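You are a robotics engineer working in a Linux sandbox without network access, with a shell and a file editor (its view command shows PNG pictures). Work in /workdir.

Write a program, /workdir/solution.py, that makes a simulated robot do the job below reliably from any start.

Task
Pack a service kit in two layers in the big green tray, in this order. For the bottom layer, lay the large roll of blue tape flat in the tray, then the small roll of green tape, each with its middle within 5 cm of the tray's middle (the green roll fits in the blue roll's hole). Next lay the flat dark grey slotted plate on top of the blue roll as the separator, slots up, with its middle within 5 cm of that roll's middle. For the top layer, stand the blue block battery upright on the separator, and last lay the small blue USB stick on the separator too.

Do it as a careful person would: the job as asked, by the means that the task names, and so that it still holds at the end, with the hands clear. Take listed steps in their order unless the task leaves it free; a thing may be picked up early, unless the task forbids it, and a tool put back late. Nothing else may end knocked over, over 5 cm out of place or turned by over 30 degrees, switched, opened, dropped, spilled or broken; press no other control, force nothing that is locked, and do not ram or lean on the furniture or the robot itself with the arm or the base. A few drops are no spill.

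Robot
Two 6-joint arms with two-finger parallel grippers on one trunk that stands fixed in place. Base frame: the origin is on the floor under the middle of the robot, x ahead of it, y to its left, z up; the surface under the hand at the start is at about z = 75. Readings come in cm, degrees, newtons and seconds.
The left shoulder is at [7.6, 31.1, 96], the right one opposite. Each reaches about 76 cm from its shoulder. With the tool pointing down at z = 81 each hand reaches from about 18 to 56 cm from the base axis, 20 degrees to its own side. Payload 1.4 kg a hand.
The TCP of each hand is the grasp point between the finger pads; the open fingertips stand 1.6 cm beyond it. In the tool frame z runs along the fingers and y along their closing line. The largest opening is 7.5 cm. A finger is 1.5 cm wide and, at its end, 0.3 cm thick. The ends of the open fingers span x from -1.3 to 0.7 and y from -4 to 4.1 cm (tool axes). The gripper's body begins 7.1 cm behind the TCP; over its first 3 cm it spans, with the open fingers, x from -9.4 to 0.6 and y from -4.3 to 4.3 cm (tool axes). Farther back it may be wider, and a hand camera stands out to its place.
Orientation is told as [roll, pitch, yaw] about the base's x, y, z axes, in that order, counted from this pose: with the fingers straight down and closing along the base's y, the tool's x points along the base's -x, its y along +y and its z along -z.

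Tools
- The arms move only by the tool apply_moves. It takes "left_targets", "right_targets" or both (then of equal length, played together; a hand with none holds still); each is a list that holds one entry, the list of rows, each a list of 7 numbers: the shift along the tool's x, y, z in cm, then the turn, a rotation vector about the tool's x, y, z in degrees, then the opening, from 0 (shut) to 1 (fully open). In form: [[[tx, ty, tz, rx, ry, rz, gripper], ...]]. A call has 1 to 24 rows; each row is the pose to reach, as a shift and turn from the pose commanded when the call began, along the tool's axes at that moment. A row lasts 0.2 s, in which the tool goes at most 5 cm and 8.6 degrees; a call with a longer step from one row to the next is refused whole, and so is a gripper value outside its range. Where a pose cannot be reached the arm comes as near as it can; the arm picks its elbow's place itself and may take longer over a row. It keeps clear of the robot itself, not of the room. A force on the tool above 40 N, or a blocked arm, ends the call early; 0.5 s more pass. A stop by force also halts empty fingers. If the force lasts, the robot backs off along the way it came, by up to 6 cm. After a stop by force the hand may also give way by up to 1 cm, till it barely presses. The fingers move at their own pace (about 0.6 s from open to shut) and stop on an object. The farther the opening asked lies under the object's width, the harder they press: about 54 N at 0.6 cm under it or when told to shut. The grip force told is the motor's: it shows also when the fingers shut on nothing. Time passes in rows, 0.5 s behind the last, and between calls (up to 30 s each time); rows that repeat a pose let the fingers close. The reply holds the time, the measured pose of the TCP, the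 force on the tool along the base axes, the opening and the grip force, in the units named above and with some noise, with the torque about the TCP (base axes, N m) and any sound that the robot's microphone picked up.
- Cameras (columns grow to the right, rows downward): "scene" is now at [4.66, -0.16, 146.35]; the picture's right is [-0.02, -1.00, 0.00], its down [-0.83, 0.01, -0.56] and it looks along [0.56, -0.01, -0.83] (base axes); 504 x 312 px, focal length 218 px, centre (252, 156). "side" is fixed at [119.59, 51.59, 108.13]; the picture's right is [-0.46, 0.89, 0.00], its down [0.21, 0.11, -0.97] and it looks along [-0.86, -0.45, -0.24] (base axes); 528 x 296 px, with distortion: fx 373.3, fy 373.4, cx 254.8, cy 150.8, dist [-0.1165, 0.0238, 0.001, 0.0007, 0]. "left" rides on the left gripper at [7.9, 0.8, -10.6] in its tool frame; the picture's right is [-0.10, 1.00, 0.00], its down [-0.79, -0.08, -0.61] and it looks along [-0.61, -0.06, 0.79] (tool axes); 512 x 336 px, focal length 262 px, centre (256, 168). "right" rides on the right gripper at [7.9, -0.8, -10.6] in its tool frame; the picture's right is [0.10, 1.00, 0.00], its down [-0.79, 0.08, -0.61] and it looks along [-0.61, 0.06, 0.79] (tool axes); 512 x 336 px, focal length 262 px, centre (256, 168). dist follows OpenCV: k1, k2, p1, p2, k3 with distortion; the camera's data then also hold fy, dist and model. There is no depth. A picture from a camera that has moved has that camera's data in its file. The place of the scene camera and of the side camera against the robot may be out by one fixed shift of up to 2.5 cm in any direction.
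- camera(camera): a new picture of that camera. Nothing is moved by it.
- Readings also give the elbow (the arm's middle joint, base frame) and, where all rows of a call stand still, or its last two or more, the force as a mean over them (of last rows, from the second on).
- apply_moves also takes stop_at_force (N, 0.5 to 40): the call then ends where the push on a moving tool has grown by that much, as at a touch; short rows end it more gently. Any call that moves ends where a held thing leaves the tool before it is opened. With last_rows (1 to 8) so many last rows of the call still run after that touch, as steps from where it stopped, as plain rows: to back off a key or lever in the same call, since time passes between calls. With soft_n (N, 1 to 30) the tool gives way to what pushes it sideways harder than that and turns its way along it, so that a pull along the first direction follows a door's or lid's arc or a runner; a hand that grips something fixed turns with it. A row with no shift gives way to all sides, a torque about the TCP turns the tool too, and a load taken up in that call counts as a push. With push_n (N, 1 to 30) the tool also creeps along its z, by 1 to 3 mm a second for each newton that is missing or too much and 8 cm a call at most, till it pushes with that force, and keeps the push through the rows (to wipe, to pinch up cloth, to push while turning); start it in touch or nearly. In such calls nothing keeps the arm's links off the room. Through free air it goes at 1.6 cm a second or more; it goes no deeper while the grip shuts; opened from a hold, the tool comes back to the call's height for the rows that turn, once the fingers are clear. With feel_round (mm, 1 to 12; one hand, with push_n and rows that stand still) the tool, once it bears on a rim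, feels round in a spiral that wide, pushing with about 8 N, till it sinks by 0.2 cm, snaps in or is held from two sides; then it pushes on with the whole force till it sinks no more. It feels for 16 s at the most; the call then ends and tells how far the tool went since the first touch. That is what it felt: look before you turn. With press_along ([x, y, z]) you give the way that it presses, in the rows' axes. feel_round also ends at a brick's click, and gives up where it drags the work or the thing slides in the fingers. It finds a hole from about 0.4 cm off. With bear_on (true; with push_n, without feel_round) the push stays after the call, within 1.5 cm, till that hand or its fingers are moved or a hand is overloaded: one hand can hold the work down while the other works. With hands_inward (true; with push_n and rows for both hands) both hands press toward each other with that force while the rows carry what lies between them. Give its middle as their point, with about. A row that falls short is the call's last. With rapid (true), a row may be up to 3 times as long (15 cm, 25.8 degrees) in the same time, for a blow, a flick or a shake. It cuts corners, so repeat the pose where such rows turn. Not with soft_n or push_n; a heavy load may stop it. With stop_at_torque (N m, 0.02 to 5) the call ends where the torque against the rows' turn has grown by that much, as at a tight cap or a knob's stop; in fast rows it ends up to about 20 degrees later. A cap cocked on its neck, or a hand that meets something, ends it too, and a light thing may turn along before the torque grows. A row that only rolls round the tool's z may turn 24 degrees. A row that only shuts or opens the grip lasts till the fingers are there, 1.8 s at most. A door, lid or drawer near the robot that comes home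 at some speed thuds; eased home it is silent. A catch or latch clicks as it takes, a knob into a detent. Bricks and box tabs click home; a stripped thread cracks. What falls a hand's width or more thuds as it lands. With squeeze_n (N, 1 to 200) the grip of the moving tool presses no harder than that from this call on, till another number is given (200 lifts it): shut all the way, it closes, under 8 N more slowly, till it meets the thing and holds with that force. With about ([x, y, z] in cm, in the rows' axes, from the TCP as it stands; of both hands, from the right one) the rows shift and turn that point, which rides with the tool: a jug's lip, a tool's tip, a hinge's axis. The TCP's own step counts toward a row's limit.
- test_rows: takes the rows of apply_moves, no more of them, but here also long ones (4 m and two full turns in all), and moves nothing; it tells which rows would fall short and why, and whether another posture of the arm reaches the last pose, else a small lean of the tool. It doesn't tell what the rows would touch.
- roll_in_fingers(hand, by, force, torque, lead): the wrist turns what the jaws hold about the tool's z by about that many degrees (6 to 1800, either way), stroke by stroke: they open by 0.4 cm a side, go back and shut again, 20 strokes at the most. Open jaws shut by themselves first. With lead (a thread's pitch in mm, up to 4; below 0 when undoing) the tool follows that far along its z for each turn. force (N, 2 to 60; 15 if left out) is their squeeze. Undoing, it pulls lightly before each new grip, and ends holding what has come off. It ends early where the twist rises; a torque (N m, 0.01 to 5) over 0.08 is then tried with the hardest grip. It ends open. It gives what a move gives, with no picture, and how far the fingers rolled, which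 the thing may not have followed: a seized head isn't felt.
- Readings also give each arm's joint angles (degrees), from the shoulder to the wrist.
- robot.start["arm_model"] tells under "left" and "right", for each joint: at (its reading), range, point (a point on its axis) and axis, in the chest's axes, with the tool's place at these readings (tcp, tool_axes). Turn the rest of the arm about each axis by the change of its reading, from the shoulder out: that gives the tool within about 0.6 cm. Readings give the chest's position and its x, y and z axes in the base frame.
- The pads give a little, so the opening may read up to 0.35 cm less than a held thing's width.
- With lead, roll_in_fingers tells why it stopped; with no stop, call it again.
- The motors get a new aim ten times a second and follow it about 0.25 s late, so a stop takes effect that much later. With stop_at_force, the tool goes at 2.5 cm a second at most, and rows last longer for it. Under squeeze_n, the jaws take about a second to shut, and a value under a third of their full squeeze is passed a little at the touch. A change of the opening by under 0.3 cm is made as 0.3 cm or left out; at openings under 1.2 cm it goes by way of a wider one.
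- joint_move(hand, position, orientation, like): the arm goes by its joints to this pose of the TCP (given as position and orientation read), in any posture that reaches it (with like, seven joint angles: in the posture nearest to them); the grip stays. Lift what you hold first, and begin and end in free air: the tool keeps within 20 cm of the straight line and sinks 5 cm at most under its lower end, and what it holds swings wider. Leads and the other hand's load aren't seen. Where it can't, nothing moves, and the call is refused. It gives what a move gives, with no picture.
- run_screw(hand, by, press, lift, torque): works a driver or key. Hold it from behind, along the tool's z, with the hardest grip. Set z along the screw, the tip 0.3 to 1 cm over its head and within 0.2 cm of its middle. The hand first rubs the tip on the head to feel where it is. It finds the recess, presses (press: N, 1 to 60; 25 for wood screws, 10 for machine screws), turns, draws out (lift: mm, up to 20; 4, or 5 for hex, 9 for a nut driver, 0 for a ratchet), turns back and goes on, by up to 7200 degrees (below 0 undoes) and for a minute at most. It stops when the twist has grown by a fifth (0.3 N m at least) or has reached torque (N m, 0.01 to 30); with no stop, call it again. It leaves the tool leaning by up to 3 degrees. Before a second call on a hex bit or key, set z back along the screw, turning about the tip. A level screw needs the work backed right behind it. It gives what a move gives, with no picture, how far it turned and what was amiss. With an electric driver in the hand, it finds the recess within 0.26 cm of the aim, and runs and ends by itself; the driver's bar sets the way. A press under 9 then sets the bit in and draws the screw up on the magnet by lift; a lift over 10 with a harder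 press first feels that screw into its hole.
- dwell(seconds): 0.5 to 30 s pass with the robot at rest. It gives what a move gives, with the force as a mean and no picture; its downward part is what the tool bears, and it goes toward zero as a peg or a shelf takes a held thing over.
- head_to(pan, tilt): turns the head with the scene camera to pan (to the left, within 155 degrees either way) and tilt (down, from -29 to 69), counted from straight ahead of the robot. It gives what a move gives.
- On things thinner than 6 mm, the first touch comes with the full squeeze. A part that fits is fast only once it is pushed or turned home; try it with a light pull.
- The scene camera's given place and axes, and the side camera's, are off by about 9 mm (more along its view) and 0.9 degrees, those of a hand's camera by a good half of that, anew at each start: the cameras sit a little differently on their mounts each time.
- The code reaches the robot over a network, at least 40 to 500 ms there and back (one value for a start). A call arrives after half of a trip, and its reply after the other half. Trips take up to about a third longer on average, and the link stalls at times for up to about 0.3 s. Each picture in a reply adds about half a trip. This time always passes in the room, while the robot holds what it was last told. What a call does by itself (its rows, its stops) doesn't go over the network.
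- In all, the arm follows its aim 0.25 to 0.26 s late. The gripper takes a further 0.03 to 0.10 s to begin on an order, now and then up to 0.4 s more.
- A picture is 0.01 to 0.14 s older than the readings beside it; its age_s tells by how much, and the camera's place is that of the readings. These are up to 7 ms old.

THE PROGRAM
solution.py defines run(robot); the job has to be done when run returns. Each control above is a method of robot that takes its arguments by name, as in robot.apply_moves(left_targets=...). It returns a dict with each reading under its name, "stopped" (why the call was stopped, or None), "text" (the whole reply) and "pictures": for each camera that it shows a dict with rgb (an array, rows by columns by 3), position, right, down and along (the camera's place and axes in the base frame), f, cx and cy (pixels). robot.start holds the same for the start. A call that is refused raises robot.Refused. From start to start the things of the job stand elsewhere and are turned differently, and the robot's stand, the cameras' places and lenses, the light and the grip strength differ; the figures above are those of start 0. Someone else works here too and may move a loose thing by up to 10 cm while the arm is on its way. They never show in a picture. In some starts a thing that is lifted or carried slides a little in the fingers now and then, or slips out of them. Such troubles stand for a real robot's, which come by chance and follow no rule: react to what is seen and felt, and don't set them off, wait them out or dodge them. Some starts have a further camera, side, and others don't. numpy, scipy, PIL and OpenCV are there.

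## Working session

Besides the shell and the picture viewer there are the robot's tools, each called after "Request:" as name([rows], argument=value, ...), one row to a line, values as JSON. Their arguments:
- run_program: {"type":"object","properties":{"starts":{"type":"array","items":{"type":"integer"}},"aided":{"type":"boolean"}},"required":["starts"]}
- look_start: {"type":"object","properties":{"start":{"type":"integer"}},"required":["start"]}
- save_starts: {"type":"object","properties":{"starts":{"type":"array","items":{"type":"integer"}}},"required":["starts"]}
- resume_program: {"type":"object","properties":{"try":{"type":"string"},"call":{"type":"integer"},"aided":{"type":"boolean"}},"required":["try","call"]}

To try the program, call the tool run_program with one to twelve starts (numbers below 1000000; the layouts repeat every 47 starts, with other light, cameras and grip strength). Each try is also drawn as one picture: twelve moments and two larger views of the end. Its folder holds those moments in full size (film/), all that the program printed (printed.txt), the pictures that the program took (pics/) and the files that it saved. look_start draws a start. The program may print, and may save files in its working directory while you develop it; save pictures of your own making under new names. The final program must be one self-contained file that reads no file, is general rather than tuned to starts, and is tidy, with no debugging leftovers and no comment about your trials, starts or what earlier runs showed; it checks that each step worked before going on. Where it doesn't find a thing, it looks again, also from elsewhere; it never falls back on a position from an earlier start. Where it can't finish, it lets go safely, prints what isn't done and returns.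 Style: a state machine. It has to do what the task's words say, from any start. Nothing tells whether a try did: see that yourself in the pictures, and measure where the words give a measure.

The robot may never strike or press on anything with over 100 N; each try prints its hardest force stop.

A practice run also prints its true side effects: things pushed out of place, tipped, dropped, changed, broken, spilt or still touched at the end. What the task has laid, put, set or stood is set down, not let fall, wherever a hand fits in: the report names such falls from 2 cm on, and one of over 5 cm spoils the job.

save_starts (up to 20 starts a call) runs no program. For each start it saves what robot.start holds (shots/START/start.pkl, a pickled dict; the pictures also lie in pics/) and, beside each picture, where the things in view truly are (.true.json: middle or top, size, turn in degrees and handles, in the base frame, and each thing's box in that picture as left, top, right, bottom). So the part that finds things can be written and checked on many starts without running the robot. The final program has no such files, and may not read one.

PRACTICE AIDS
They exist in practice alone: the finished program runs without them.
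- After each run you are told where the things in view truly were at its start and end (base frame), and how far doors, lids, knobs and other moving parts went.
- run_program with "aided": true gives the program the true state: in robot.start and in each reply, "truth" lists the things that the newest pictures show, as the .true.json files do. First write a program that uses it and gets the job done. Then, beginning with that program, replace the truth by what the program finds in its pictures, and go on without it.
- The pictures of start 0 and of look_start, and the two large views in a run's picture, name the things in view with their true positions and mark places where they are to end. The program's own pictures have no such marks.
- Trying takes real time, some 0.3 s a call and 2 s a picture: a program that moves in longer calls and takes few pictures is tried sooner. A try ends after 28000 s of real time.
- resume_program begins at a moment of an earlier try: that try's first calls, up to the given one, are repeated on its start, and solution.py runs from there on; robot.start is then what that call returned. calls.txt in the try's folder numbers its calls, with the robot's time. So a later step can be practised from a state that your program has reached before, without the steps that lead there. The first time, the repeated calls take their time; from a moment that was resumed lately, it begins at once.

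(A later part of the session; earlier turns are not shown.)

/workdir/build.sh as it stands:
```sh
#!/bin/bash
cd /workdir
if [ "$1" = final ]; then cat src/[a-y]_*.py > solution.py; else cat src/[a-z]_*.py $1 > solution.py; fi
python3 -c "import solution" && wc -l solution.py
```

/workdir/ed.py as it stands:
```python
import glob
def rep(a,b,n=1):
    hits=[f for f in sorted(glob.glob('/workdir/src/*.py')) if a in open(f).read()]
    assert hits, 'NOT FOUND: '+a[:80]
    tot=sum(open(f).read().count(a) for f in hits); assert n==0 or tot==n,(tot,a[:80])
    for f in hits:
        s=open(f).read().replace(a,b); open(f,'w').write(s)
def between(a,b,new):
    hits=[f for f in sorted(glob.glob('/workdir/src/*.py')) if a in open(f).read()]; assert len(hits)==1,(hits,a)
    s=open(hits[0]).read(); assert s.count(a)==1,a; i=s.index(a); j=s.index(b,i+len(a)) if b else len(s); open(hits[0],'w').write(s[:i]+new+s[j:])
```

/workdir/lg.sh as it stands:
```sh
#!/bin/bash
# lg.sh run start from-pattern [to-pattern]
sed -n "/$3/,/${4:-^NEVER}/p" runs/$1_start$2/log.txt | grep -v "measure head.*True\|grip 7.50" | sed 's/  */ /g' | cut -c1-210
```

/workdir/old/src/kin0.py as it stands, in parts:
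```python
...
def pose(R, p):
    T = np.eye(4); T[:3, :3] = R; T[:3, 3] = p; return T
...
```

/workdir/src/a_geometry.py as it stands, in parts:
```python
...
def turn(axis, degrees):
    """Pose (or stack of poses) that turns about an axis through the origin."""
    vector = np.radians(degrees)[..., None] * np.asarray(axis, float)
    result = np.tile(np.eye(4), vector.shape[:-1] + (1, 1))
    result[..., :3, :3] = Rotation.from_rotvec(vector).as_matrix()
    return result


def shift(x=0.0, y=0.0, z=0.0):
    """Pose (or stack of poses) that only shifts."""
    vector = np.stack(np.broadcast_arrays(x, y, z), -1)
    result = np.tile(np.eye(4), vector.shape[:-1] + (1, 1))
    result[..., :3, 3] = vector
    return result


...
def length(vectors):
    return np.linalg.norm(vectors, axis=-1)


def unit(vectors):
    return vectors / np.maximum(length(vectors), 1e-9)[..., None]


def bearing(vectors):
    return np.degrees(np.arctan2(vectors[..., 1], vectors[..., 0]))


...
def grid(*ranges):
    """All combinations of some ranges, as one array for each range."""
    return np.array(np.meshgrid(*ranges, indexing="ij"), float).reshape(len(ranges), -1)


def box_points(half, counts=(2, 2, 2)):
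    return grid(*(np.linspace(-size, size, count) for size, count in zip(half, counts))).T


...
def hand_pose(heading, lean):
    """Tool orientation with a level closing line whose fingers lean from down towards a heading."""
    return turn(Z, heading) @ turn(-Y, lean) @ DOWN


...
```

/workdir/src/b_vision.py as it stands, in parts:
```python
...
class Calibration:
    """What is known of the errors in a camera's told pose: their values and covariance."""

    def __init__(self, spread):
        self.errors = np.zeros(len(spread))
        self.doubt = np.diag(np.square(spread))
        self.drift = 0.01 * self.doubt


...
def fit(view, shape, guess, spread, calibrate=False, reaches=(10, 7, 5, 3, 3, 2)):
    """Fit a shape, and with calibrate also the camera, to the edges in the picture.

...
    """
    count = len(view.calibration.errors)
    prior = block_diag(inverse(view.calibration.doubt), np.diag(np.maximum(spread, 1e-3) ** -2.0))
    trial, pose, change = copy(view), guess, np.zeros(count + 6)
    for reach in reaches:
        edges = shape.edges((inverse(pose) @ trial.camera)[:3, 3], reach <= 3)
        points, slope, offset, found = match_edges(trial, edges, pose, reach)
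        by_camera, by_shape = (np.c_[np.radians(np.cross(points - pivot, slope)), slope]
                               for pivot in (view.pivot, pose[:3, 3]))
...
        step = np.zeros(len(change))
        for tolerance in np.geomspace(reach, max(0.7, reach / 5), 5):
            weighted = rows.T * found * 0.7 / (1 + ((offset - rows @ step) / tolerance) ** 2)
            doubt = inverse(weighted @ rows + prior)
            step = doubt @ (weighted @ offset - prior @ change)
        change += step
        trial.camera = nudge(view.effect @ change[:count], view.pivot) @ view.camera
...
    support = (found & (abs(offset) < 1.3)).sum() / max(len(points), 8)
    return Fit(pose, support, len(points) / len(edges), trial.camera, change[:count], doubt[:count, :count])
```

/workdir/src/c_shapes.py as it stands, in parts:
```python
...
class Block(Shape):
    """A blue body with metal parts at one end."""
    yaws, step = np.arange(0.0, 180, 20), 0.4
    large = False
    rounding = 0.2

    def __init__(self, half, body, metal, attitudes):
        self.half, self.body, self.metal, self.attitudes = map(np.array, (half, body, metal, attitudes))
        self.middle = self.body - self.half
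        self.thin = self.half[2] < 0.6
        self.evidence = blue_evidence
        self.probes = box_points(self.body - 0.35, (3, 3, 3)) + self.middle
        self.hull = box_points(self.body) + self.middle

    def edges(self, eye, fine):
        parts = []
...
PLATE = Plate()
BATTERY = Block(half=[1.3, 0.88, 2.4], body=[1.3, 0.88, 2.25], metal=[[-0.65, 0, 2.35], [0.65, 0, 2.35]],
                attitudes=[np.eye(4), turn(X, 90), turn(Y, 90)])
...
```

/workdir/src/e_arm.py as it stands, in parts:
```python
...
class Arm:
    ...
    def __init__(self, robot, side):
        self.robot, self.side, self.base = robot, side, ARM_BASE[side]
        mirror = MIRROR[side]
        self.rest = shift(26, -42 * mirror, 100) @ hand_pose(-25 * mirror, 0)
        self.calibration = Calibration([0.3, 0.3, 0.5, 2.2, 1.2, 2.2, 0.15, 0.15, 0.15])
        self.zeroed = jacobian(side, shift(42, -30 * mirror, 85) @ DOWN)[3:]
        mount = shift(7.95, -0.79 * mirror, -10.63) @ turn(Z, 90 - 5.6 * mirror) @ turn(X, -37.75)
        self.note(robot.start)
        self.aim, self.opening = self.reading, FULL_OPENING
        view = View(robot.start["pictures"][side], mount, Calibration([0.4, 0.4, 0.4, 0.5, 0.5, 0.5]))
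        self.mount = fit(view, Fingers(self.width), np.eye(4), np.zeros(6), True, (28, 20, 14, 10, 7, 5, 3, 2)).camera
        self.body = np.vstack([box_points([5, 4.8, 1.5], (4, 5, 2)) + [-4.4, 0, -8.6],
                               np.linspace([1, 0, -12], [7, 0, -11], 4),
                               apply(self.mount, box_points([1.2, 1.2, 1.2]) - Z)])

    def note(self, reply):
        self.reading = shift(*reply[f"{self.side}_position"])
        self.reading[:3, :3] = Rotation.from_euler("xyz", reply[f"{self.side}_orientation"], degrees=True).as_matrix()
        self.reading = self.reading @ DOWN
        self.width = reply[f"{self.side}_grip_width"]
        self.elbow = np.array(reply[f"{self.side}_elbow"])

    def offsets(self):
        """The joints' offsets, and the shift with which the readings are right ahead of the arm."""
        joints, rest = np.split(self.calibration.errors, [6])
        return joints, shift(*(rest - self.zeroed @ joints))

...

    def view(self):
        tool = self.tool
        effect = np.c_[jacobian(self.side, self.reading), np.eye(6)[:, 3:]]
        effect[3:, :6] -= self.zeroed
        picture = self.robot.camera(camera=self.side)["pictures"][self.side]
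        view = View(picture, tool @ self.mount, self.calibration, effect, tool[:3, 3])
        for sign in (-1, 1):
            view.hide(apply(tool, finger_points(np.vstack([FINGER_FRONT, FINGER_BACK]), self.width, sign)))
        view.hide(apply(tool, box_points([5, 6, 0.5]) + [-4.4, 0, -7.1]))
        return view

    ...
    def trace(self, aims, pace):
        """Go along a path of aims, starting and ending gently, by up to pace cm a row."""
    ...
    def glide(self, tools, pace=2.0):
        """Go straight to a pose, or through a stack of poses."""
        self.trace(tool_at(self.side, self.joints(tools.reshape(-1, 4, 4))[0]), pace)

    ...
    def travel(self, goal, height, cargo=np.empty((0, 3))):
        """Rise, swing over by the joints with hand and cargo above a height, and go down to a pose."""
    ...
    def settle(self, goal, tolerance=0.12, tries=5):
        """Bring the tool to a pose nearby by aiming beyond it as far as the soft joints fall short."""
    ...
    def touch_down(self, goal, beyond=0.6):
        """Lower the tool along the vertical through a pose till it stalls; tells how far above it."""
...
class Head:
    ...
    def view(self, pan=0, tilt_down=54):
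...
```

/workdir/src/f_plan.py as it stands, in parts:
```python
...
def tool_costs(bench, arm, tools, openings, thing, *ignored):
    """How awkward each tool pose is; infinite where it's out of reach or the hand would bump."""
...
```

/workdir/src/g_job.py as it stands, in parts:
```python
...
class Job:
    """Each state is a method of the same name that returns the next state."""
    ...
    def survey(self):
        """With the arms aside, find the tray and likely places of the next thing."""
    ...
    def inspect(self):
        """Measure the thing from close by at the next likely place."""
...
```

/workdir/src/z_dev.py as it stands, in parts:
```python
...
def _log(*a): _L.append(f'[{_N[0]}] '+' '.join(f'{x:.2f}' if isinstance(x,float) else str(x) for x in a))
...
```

```bash
cd /workdir && python3 - <<'EOF'
from ed import *
rep('''    rounding = 0.2

    def __init__(self, half, body, metal, attitudes):
''','''
    def __init__(self, half, body, rounding, metal, attitudes):
''')
rep('''        self.middle = self.body - self.half
''','''        self.middle, self.rounding = self.body - self.half, rounding
''')
between('BATTERY = Block(',None,'''BATTERY = Block(half=[1.3, 0.85, 2.4], body=[1.3, 0.85, 2.28], rounding=0.18,
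                metal=[[-0.65, 0, 2.35], [0.65, 0, 2.35]], attitudes=[np.eye(4), turn(X, 90), turn(Y, 90)])
STICK = Block(half=[2.9, 0.88, 0.45], body=[2.2, 0.88, 0.45], rounding=0.35,
              metal=box_points([0.3, 0.3, 0]) + [2.3, 0, 0.2], attitudes=[np.eye(4)])
''')
rep("(abs(offset) < 1.3)).sum()","(abs(offset) < 1 + 0.05 * length(slope))).sum()")
rep('''    def view(self):
        tool = self.tool
''','''    def view(self):
        """A picture of the hand's camera, taken once the arm has stopped swaying."""
        self.note(self.robot.dwell(seconds=0.8))
        tool = self.tool
''')
rep('''    def __init__(self, spread):
        self.errors = np.zeros(len(spread))
        self.doubt = np.diag(np.square(spread))
        self.drift = 0.01 * self.doubt
''','''    def __init__(self, spread, drift=0.0):
        self.errors = np.zeros(len(spread))
        self.doubt = np.diag(np.square(spread))
        self.drift = np.eye(len(spread)) * np.square(drift)
''')
rep('''Calibration([0.3, 0.3, 0.5, 2.2, 1.2, 2.2, 0.15, 0.15, 0.15])''','''Calibration(spread=[0.3, 0.3, 0.5, 2.2, 1.2, 2.2, 0.15],
                                       drift=[0, 0, 0, 0.35, 0.45, 0.1, 0.15])''')
rep('''        joints, rest = np.split(self.calibration.errors, [6])
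        return joints, shift(*(rest - self.zeroed @ joints))''','''        joints, sag = np.split(self.calibration.errors, [6])
        return joints, shift(*(sag * Z - self.zeroed @ joints))''')
rep("np.eye(6)[:, 3:]]","np.eye(6)[:, 5]]")
EOF
cat > exp1.py <<'EOF'

def _exp(self):
    b=self.bench; self.survey(); self.thing=b.plate; self.spots=[b.plate.pose]; self.inspect(); arm=self.arm
    self.thing=th=b.stick; t=_TR['USB stick']; self.spots=[shift(*t['centre'])]; self.inspect()
    for mode in ('press','hook'):
        c=th.pose[:3,3]+th.pose[:3,:3]@STICK.middle; out=unit((c-arm.base)*[1,1,0])
        tip=c+Z*.45 if mode=='press' else c+out*(abs(out@th.pose[:3,:3])@STICK.half+.9)-Z*.45
        lean,roll=grid(np.arange(0,63,2.5),(0,-30,30,-60,60,-90,90))
        T=shift(*tip)@hand_pose(bearing(out),lean)@turn(Z,roll)@shift(z=-1.48)
        cost=tool_costs(b,arm,T,0.,th)+lean/30; k=cost.argmin(); _log('tug',mode,lean[k],roll[k],cost[k]); T=T[k]
        arm.opening=0; arm.travel(shift(z=2.5)@T,b.safe_height); arm.settle(shift(z=.5 if mode=='press' else 1.3)@T); arm.touch_down(T)
        for i in range(4):
            arm.trace((shift(*(-1.5*out))@arm.aim)[None],.6); _log('   moved',(arm.tool-T)[:3,3],_REC[-1][2]['right_wrist_force'])
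        arm.view(); _log(_TR['USB stick'])
        arm.glide(shift(z=4)@arm.tool); self.spots=[shift(*_TR['USB stick']['centre'])]; self.inspect()
Job.run=_exp
EOF
./build.sh exp1.py
```

```text
1242 solution.py
```

Request:
run_program(starts=[4,2], aided=true)

```text
start 4: the program ran to its end; ended at 68 s after 46 calls; force stops 1, the hardest at 40 N; side effects: none; picture: runs/007_start4/film.png
truly, at the start (base frame, cm): masking tape middle [60.9, 39.4, 76.2], turned 88.0 degrees; pass crate top [51.0, 12.0, 75.4], turned 177.0 degrees; insulating tape middle [44.9, 48.3, 75.9], turned 2.0 degrees; memory tray middle [43.7, -30.5, 75.5], turned 163.0 degrees; block battery middle [63.8, -9.7, 77.4], turned -35.0 degrees; usb stick middle [74.5, -9.9, 75.4], turned 97.0 degrees; pass tray middle [51.0, 12.0, 78.5], turned 177.0 degrees
truly, at the end (base frame, cm): masking tape middle [60.9, 39.4, 76.2], turned 88.0 degrees; pass crate top [51.0, 12.0, 75.4], turned 177.0 degrees; insulating tape middle [44.9, 48.3, 75.9], turned 2.0 degrees; memory tray middle [43.7, -30.5, 75.5], turned 163.0 degrees; block battery middle [63.8, -9.7, 77.4], turned -35.0 degrees; usb stick middle [74.5, -9.9, 75.4], turned 97.0 degrees; bench brush middle [60.0, -33.0, 76.7], turned -90.0 degrees; flux cleaner wick pot middle [79.0, -20.0, 79.9], turned 180.0 degrees; pass tray middle [51.0, 12.0, 78.5], turned 177.0 degrees; ink pad middle [77.0, -37.0, 75.8], turned -90.0 degrees; lot book middle [60.5, -47.0, 75.3], turned -90.0 degrees; rubber stamp middle [75.0, -50.0, 78.7], turned -90.0 degrees
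CRASH =g(*a,**k); after(r,*a,**k); return r
  File "solution.py", line 865, in touch_down
    self.follow([shift(*aside, -0.2) @ self.aim])
    ~~~~~~~~~~~^^^^^^^^^^^^^^^^^^^^^^^^^^^^^^^^^^
  File "solution.py", line 816, in follow
    raise Setback(f"the {self.side} arm stopped: {reply['stopped']}")
<run_path>.Setback: the right arm stopped: stopped in row 1 (right hand): the force on the tool passed its limit at 40 N (the readings are from after the stop); the commanded pose is now the measured one

start 2: the program ran to its end; ended at 84 s after 53 calls; force stops 0; side effects: module tray on the floor; module tray was dropped, not set down; picture: runs/007_start2/film.png
truly, at the start (base frame, cm): masking tape middle [71.8, 30.5, 76.2], turned -115.0 degrees; pass crate top [48.1, 3.7, 75.4], turned -8.0 degrees; insulating tape middle [43.3, 33.9, 75.9], turned 29.0 degrees; memory tray middle [42.8, -23.3, 75.5], turned 88.0 degrees; block battery middle [56.7, -35.1, 77.4], turned 127.0 degrees; usb stick middle [73.7, -20.7, 75.4], turned 179.0 degrees; pass tray middle [48.1, 3.7, 78.5], turned -8.0 degrees
truly, at the end (base frame, cm): masking tape middle [71.8, 30.5, 76.2], turned -115.0 degrees; pass crate top [48.1, 3.7, 75.4], turned -8.0 degrees; insulating tape middle [43.3, 33.9, 75.9], turned 29.0 degrees; memory tray middle [12.4, -68.6, 0.5], turned 2.0 degrees; block battery middle [56.7, -35.1, 77.4], turned 127.0 degrees; usb stick middle [73.7, -20.8, 75.4], turned 177.0 degrees; bench brush middle [65.0, -38.0, 76.7], turned -90.0 degrees; flux cleaner wick pot middle [84.0, -25.0, 79.9], turned 180.0 degrees; pass tray middle [48.1, 3.7, 78.5], turned -8.0 degrees; ink pad middle [82.0, -42.0, 75.8], turned -90.0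 degrees; lot book middle [65.5, -52.0, 75.3], turned -90.0 degrees
```

```bash
cd /workdir && for s in 4 2; do ./lg.sh 007 $s "INSPECT USB" cal | cut -c1-150; done
```

```text
[7] INSPECT USB stick
[10] measure hand USB stick True 1.00/1.0 1.00/1.0 0.76/1.0 [75.62 -9.62 75.45] yaw 89 tilt 0 ERR [1.12 0.28 0.05] yaw -8 truetilt 0
[10] tug press 55.00 60.00 2.38
[17] settle [-0.18 0.05 -0.64]
[20] touch [ 0.54 -1.34 -0.43 0.26 -0.04 1.13]
[21] moved [-1.01 -0.3 1.07] [6.9, 1.9, 0.2]
[22] moved [-2.71 -0.78 0.25] [8.2, 2.4, 0.0]
[23] moved [-4.16 -1.17 0.24] [8.1, 2.4, -0.1]
[24] moved [-5.51 -1.62 0.21] [5.9, 2.1, -0.6]
[26] {'name': 'usb stick', 'centre': [74.5, -9.9, 75.4], 'size': [5.8, 1.8, 0.9], 'yaw': 97.0, 'tilt': 0, 'foot_top_z': [75.0, 75.9]}
[27] INSPECT USB stick
[32] measure hand USB stick True 1.00/1.0 1.00/1.0 0.79/1.0 [75.66 -9.58 75.45] yaw 90 tilt 0 ERR [1.16 0.32 0.05] yaw -7 truetilt 0
[32] tug hook 0.00 0.00 inf
[40] settle [24.81 6.96 -0. ]
[46] STOP time: 68.0 left_position: [26.08, 42.04, 99.84] left_orientation: [0.0, 0.1, 24.8] left_wrist_force: [-0.4, -1.0, -0.4] left_moment: [-0.01,
[46] Traceback (most recent call last):
[6] INSPECT USB stick
[9] measure hand USB stick True 1.00/1.0 1.00/1.0 0.90/1.0 [ 74.61 -20.52 75.45] yaw 178 tilt 0 ERR [0.91 0.18 0.05] yaw -1 truetilt 0
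[9] tug press 45.00 90.00 5.54
[12] settle [ 0.01 -0.05 -0.1 ]
[15] touch [ 0.48 -0.88 0.2 0.19 0.07 0.58]
[16] moved [-0.61 -0.09 0.53] [2.3, 1.8, 0.4]
[17] moved [-2.07 -0.28 0.53] [6.3, 1.1, -0.3]
[18] moved [-3.63 -0.51 0.23] [6.7, 0.9, -1.2]
[19] moved [-5.34 -0.64 -0.37] [5.7, 1.0, -0.8]
[21] {'name': 'usb stick', 'centre': [73.7, -20.8, 75.4], 'size': [5.8, 1.8, 0.9], 'yaw': 177.0, 'tilt': 0, 'foot_top_z': [75.0, 75.9]}
[22] INSPECT USB stick
[27] measure hand USB stick True 1.00/1.0 1.00/1.0 0.93/1.0 [ 74.74 -20.63 75.45] yaw 177 tilt 0 ERR [1.04 0.17 0.05] yaw 0 truetilt 0
[27] tug hook 0.00 0.00 inf
[35] settle [25.16 3.18 0. ]
[41] touch [ 0.01 -0.13 0.15 -25.01 -2.97 0.43]
[42] moved [-25.16 -2.97 0.49] [7.2, 0.6, 2.1]
[43] moved [-26.14 -3.12 0.51] [7.6, 0.7, 1.6]
[44] moved [-27.4 -3.29 0.48] [7.8, 1.5, 1.9]
[45] moved [-28.9 -3.48 0.48] [6.5, 0.5, 1.5]
[47] {'name': 'usb stick', 'centre': [73.7, -20.8, 75.4], 'size': [5.8, 1.8, 0.9], 'yaw': 177.0, 'tilt': 0, 'foot_top_z': [75.0, 75.9]}
[48] INSPECT USB stick
[53] measure hand USB stick True 0.95/1.0 0.90/1.0 0.48/1.0 [ 75.02 -20.49 75.45] yaw 178 tilt 0 ERR [1.32 0.31 0.05] yaw 1 truetilt 0
[53] cal [0. 0. 0. 0. 0. 0. 0.]
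```

```bash
cd /workdir && ls && wc -l src/* && cat build.sh && cat src/a_geometry.py src/b_vision.py
```

```text
build.sh
dev.py
devlib.py
ed.py
exp1.py
fake.py
lg.sh
mont.py
old
pics
replay.py
runs
shots
solution.py
src
start0
t1.py
t2.py
t3.py
t4.py
t5.py
t6.py
t7.py
t8.py
t9.py
tab.py
tab2.py
v
  154 src/a_geometry.py
  147 src/b_vision.py
  245 src/c_shapes.py
  180 src/d_search.py
  175 src/e_arm.py
   64 src/f_plan.py
  193 src/g_job.py
   68 src/z_dev.py
 1226 total
#!/bin/bash
cd /workdir
if [ "$1" = final ]; then cat src/[a-y]_*.py > solution.py; else cat src/[a-z]_*.py $1 > solution.py; fi
python3 -c "import solution" && wc -l solution.py
"""Pack a service kit in two layers in the green tray.

Every thing is found roughly by its colour and then measured by fitting its edges in a hand
camera's picture. A planner picks the grip and the way by the arm's reach and by what stands
around. A state machine takes each thing through find, inspect, grasp, carry, set down and verify.
Lengths are in cm and angles in degrees; a pose is a 4 x 4 matrix.
"""
from copy import copy
from dataclasses import dataclass
from enum import Enum, auto
from itertools import product

import cv2
import numpy as np
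from scipy.linalg import block_diag
from scipy.spatial.transform import Rotation

# ------------------------------------------------------------------------------------ geometry

X, Y, Z = np.eye(3)
BENCH = 75.0
DOWN = np.diag([-1.0, 1.0, -1.0, 1.0])


def turn(axis, degrees):
    """Pose (or stack of poses) that turns about an axis through the origin."""
    vector = np.radians(degrees)[..., None] * np.asarray(axis, float)
    result = np.tile(np.eye(4), vector.shape[:-1] + (1, 1))
    result[..., :3, :3] = Rotation.from_rotvec(vector).as_matrix()
    return result


def shift(x=0.0, y=0.0, z=0.0):
    """Pose (or stack of poses) that only shifts."""
    vector = np.stack(np.broadcast_arrays(x, y, z), -1)
    result = np.tile(np.eye(4), vector.shape[:-1] + (1, 1))
    result[..., :3, 3] = vector
    return result


def inverse(pose):
    return np.linalg.inv(pose)


def apply(pose, points):
    """Points (n x 3) carried by a pose or by each of a stack of poses."""
    return np.asarray(points, float) @ np.swapaxes(pose[..., :3, :3], -1, -2) + pose[..., None, :3, 3]


def nudge(change, pivot):
    """Pose that turns by change[:3] (a rotation vector) about a pivot, then shifts by change[3:]."""
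    return shift(*(pivot + change[3:])) @ turn(change[:3], 1.0) @ shift(*-pivot)


def difference(start, end):
    """Rotation vector and shift, in the outer frame's axes, that lead from one pose to another."""
    rotation = Rotation.from_matrix(end[:3, :3] @ start[:3, :3].T).as_rotvec(degrees=True)
    return np.r_[rotation, end[:3, 3] - start[:3, 3]]


def length(vectors):
    return np.linalg.norm(vectors, axis=-1)


def unit(vectors):
    return vectors / np.maximum(length(vectors), 1e-9)[..., None]


def bearing(vectors):
    return np.degrees(np.arctan2(vectors[..., 1], vectors[..., 0]))


def wrap(degrees, period=360.0):
    return (degrees + period / 2) % period - period / 2


def tilt(pose):
    """Angle between the pose's z and the vertical."""
    return np.degrees(np.arccos(np.clip(pose[..., 2, 2], -1, 1)))


def apart(first, second):
    """Level distance between two poses."""
    return length(first[..., :2, 3] - second[..., :2, 3])


def grid(*ranges):
    """All combinations of some ranges, as one array for each range."""
    return np.array(np.meshgrid(*ranges, indexing="ij"), float).reshape(len(ranges), -1)


def box_points(half, counts=(2, 2, 2)):
    return grid(*(np.linspace(-size, size, count) for size, count in zip(half, counts))).T


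def circle(count):
    return turn(Z, np.arange(count) * 360 / count)[:, :3, 0]


def outside(excess):
    """Signed distance from a box, given how far points lie beyond its faces along each axis."""
    return length(np.maximum(excess, 0)) + np.minimum(excess.max(-1), 0)


def hand_pose(heading, lean):
    """Tool orientation with a level closing line whose fingers lean from down towards a heading."""
    return turn(Z, heading) @ turn(-Y, lean) @ DOWN


# ---------------------------------------------------------------------------------- kinematics

MIRROR = {"left": -1.0, "right": 1.0}
ARM_BASE = {"left": np.array([6.0, 30.0, 96.0]), "right": np.array([6.0, -30.0, 96.0])}
JOINT_RANGE = np.array([[-148, 173], [-88, 118], [2, 175], [-88, 88], [2, 178], [-118, 118]])
SHOULDER_OFFSET, UPPER_ARM, FOREARM, ELBOW_OFFSET = 2.0, 26.4, 25.22, 13.76
WRIST_LINK, HAND_LINK, FINGER_OFFSET = 7.39, 16.64, 4.4


def joints_for(side, tools):
    """Joint angles for tool poses, and the reach that is left over (below 0: out of reach)."""
    mirror = MIRROR[side]
    x, y, z, place = (tools[..., :3, k] for k in range(4))
    wrist = place - HAND_LINK * z - FINGER_OFFSET * x - ARM_BASE[side]
    outward = unit(wrist * [1, 1, 0])
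    pitch = np.arctan2((z * outward).sum(-1), z[..., 2]) % (2 * np.pi)
    far = (wrist * outward).sum(-1) - SHOULDER_OFFSET - WRIST_LINK * np.sin(pitch)
    high = wrist[..., 2] - WRIST_LINK * np.cos(pitch)
    cosine = (far ** 2 + high ** 2 - UPPER_ARM ** 2 - FOREARM ** 2) / (2 * UPPER_ARM * FOREARM)
    bend = np.arccos(np.clip(cosine, -1, 1))
    shoulder = np.arctan2(far, high) - np.arctan2(FOREARM * np.sin(bend), UPPER_ARM + FOREARM * np.cos(bend))
    elbow = bend + np.radians(ELBOW_OFFSET)
    hinge = np.sin(pitch)[..., None] * Z - np.cos(pitch)[..., None] * outward
    sideways = np.arcsin(np.clip((z * np.cross(Z, outward)).sum(-1), -1, 1))
    roll = np.arctan2((hinge * y).sum(-1), -(hinge * x).sum(-1))
    angles = [mirror * np.radians(bearing(wrist)), shoulder, elbow, pitch - shoulder - elbow,
              np.pi / 2 - mirror * sideways, mirror * roll]
    return np.degrees(np.stack(angles, -1)), UPPER_ARM + FOREARM - np.hypot(far, high)


def tool_at(side, joints):
    """Tool poses for joint angles."""
    mirror = MIRROR[side]
    base, shoulder, elbow, pitch, sideways, roll = np.moveaxis(joints, -1, 0)
    return (shift(*ARM_BASE[side]) @ turn(Z, mirror * base) @ shift(x=SHOULDER_OFFSET)
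            @ turn(Y, shoulder) @ shift(z=UPPER_ARM) @ turn(Y, elbow - ELBOW_OFFSET) @ shift(z=FOREARM)
            @ turn(Y, pitch + ELBOW_OFFSET) @ shift(z=WRIST_LINK) @ turn(X, mirror * (sideways - 90))
            @ turn(Z, mirror * roll) @ shift(FINGER_OFFSET, 0, HAND_LINK))


def jacobian(side, tool):
    """Turn and shift of the tool for one degree of each joint."""
    joints = joints_for(side, tool)[0]
    start = tool_at(side, joints)
    return 10 * np.array([difference(start, moved) for moved in tool_at(side, joints + 0.1 * np.eye(6))]).T


# -------------------------------------------------------------------------------- edge fitting

BRIGHT = np.array([0.3, 0.5, 0.2])
RED = np.array([1.0, 0.0, 0.0])
BLUISH = np.array([0.0, -1.0, 1.0])
YELLOWISH = np.array([0.5, 0.5, -1.0])
GREENISH = np.array([-0.7, 1.0, 0.0])


class Calibration:
    """What is known of the errors in a camera's told pose: their values and covariance."""

    def __init__(self, spread, drift=0.0):
        self.errors = np.zeros(len(spread))
        self.doubt = np.diag(np.square(spread))
        self.drift = np.eye(len(spread)) * np.square(drift)


class View:
    """A picture with its camera's pose. The effect maps calibration errors to a nudge of it."""

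    def __init__(self, picture, camera, calibration, effect=np.eye(6), pivot=None):
        self.rgb = np.asarray(picture["rgb"], np.float32)
        self.focal = picture["f"]
        self.centre = np.array([picture["cx"], picture["cy"]]) - 0.5
        self.clear = np.ones(self.rgb.shape[:2], np.uint8)
        self.camera, self.calibration, self.effect = camera, calibration, effect
        self.pivot = camera[:3, 3] if pivot is None else pivot

    def depth(self, points):
        return (points - self.camera[:3, 3]) @ self.camera[:3, 2]

    def project(self, points):
        local = (points - self.camera[:3, 3]) @ self.camera[:3, :3]
        pixels = local[..., :2] / np.maximum(local[..., 2:], 1e-3) * self.focal + self.centre
        return np.clip(pixels, -2e4, 2e4)

    def hide(self, points, border=2):
        """Mark what the hull of some points covers as not to be looked at."""
        hull = cv2.convexHull(self.project(points).round().astype(np.int32))
        cv2.fillConvexPoly(self.clear, hull, 0)
        cv2.polylines(self.clear, [hull], True, 0, 2 * border)

    def learn(self, result):
        """Take over what a trusted fit tells about the camera."""
        self.camera = result.camera
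        self.calibration.errors += result.errors
        self.calibration.doubt = result.doubt + self.calibration.drift


def sample(image, pixels, way=cv2.INTER_LINEAR):
    return cv2.remap(image, np.float32(pixels), None, way)


def edge(points, along, across, colour, width=0.0):
    """Edge samples. Without a width the colour steps up towards across; with one it is a stripe."""
    columns = [np.broadcast_to(part, points.shape) for part in (points, along, across, colour)]
    return np.hstack(columns + [np.full((len(points), 1), width)])


def straight_edge(start, end, across, colour, width=0.0, spacing=0.8):
    start, end = np.asarray(start, float), np.asarray(end, float)
    count = max(2, int(length(end - start) / spacing + 0.3))
    points = start + (end - start) * ((np.arange(count) + 0.5) / count)[:, None]
    return edge(points, unit(end - start), across, colour, width)


def match_edges(view, edges, pose, reach):
    """Search across each edge sample for its place in the picture.

    Gives for the samples in view: their places, how their pixel offsets grow with a shift of the
    place, the offsets found and whether anything was found.
    """
    points = apply(pose, edges[:, :3])
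    pixels = view.project(points)
    along = unit(view.project(points + 0.01 * edges[:, 3:6] @ pose[:3, :3].T) - pixels)
    normal = along[:, ::-1] * [1, -1]
    slope = np.stack([((view.project(points + 0.01 * axis) - pixels) * normal).sum(1) for axis in (X, Y, Z)], 1) * 100
    scale = (slope * (edges[:, 6:9] @ pose[:3, :3].T)).sum(1)
    normal, slope = normal * np.sign(scale)[:, None], slope * np.sign(scale)[:, None]
    ends = pixels[:, None] + np.array([-2.0, 0.0, 2.0])[:, None] * normal[:, None]
    seen = sample(view.clear, ends, cv2.INTER_NEAREST).all(1) & (view.depth(points) > 2)

    half = np.clip(np.round(abs(scale) * edges[:, 12]), 1, 12).astype(int)[:, None]
    stripe = edges[:, 12:13] > 0
    flank, span = 3, int(2 * reach) + 1
    steps = (np.arange(-span - 16, span + 16) + 0.5) / 2
    lines = pixels[:, None] + steps[:, None] * normal[:, None]
    colours = sum(sample(view.rgb, lines + k * along[:, None]) for k in (-1.2, 0, 1.2)) / 3
    total = np.pad((colours * edges[:, None, 9:12]).sum(2).cumsum(1), ((0, 0), (1, 0)))
    middle = np.tile(np.arange(16, 2 * span + 17), (len(edges), 1))

    def mean(first, last):
        sums = np.take_along_axis(total, middle + last, 1) - np.take_along_axis(total, middle + first, 1)
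        return sums / (last - first)

    before, inside, after = mean(-half - flank, -half), mean(-half, half), mean(half, half + flank)
    response = np.where(stripe, inside - (before + after) / 2, mean(0, flank) - mean(-flank, 0))
    response /= colours.mean((1, 2))[:, None] + 10
    open_line = cv2.erode(sample(view.clear, lines, cv2.INTER_NEAREST), np.ones((1, 7), np.uint8))
    usable = (~stripe | (inside > np.maximum(before, after))) & (np.take_along_axis(open_line, middle, 1) > 0)
    left, peak, right = response[:, :-2], response[:, 1:-1], response[:, 2:]
    offsets = np.arange(1 - span, span) / 2
    merit = peak * ((peak >= left) & (peak > right) & usable[:, 1:-1]) * np.exp(-0.7 * (offsets / reach) ** 2)
    best = np.arange(len(edges)), merit.argmax(1)
    curve = np.maximum(2 * peak[best] - left[best] - right[best], 1e-9)
    offset = offsets[best[1]] + np.clip((right[best] - left[best]) / curve, -1, 1) / 4
    return points[seen], slope[seen], offset[seen], (merit[best] > 0.03)[seen]


@dataclass
class Fit:
    """A shape's pose as a picture shows it, and what follows from it for the camera."""
    pose: np.ndarray
    support: float  # share of the edges in view that lie where they should
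    seen: float  # share of the edges that are in view
    camera: np.ndarray
    errors: np.ndarray
    doubt: np.ndarray


def fit(view, shape, guess, spread, calibrate=False, reaches=(10, 7, 5, 3, 3, 2)):
    """Fit a shape, and with calibrate also the camera, to the edges in the picture.

    The spread holds the expected errors of the guess: turn and shift along the outer frame's axes.
    """
    count = len(view.calibration.errors)
    prior = block_diag(inverse(view.calibration.doubt), np.diag(np.maximum(spread, 1e-3) ** -2.0))
    trial, pose, change = copy(view), guess, np.zeros(count + 6)
    for reach in reaches:
        edges = shape.edges((inverse(pose) @ trial.camera)[:3, 3], reach <= 3)
        points, slope, offset, found = match_edges(trial, edges, pose, reach)
        by_camera, by_shape = (np.c_[np.radians(np.cross(points - pivot, slope)), slope]
                               for pivot in (view.pivot, pose[:3, 3]))
        rows = np.c_[-by_camera @ view.effect * calibrate, by_shape]
        step = np.zeros(len(change))
        for tolerance in np.geomspace(reach, max(0.7, reach / 5), 5):
            weighted = rows.T * found * 0.7 / (1 + ((offset - rows @ step) / tolerance) ** 2)
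            doubt = inverse(weighted @ rows + prior)
            step = doubt @ (weighted @ offset - prior @ change)
        change += step
        trial.camera = nudge(view.effect @ change[:count], view.pivot) @ view.camera
        pose = nudge(change[count:], guess[:3, 3]) @ guess
    support = (found & (abs(offset) < 1 + 0.05 * length(slope))).sum() / max(len(points), 8)
    return Fit(pose, support, len(points) / len(edges), trial.camera, change[:count], doubt[:count, :count])
```

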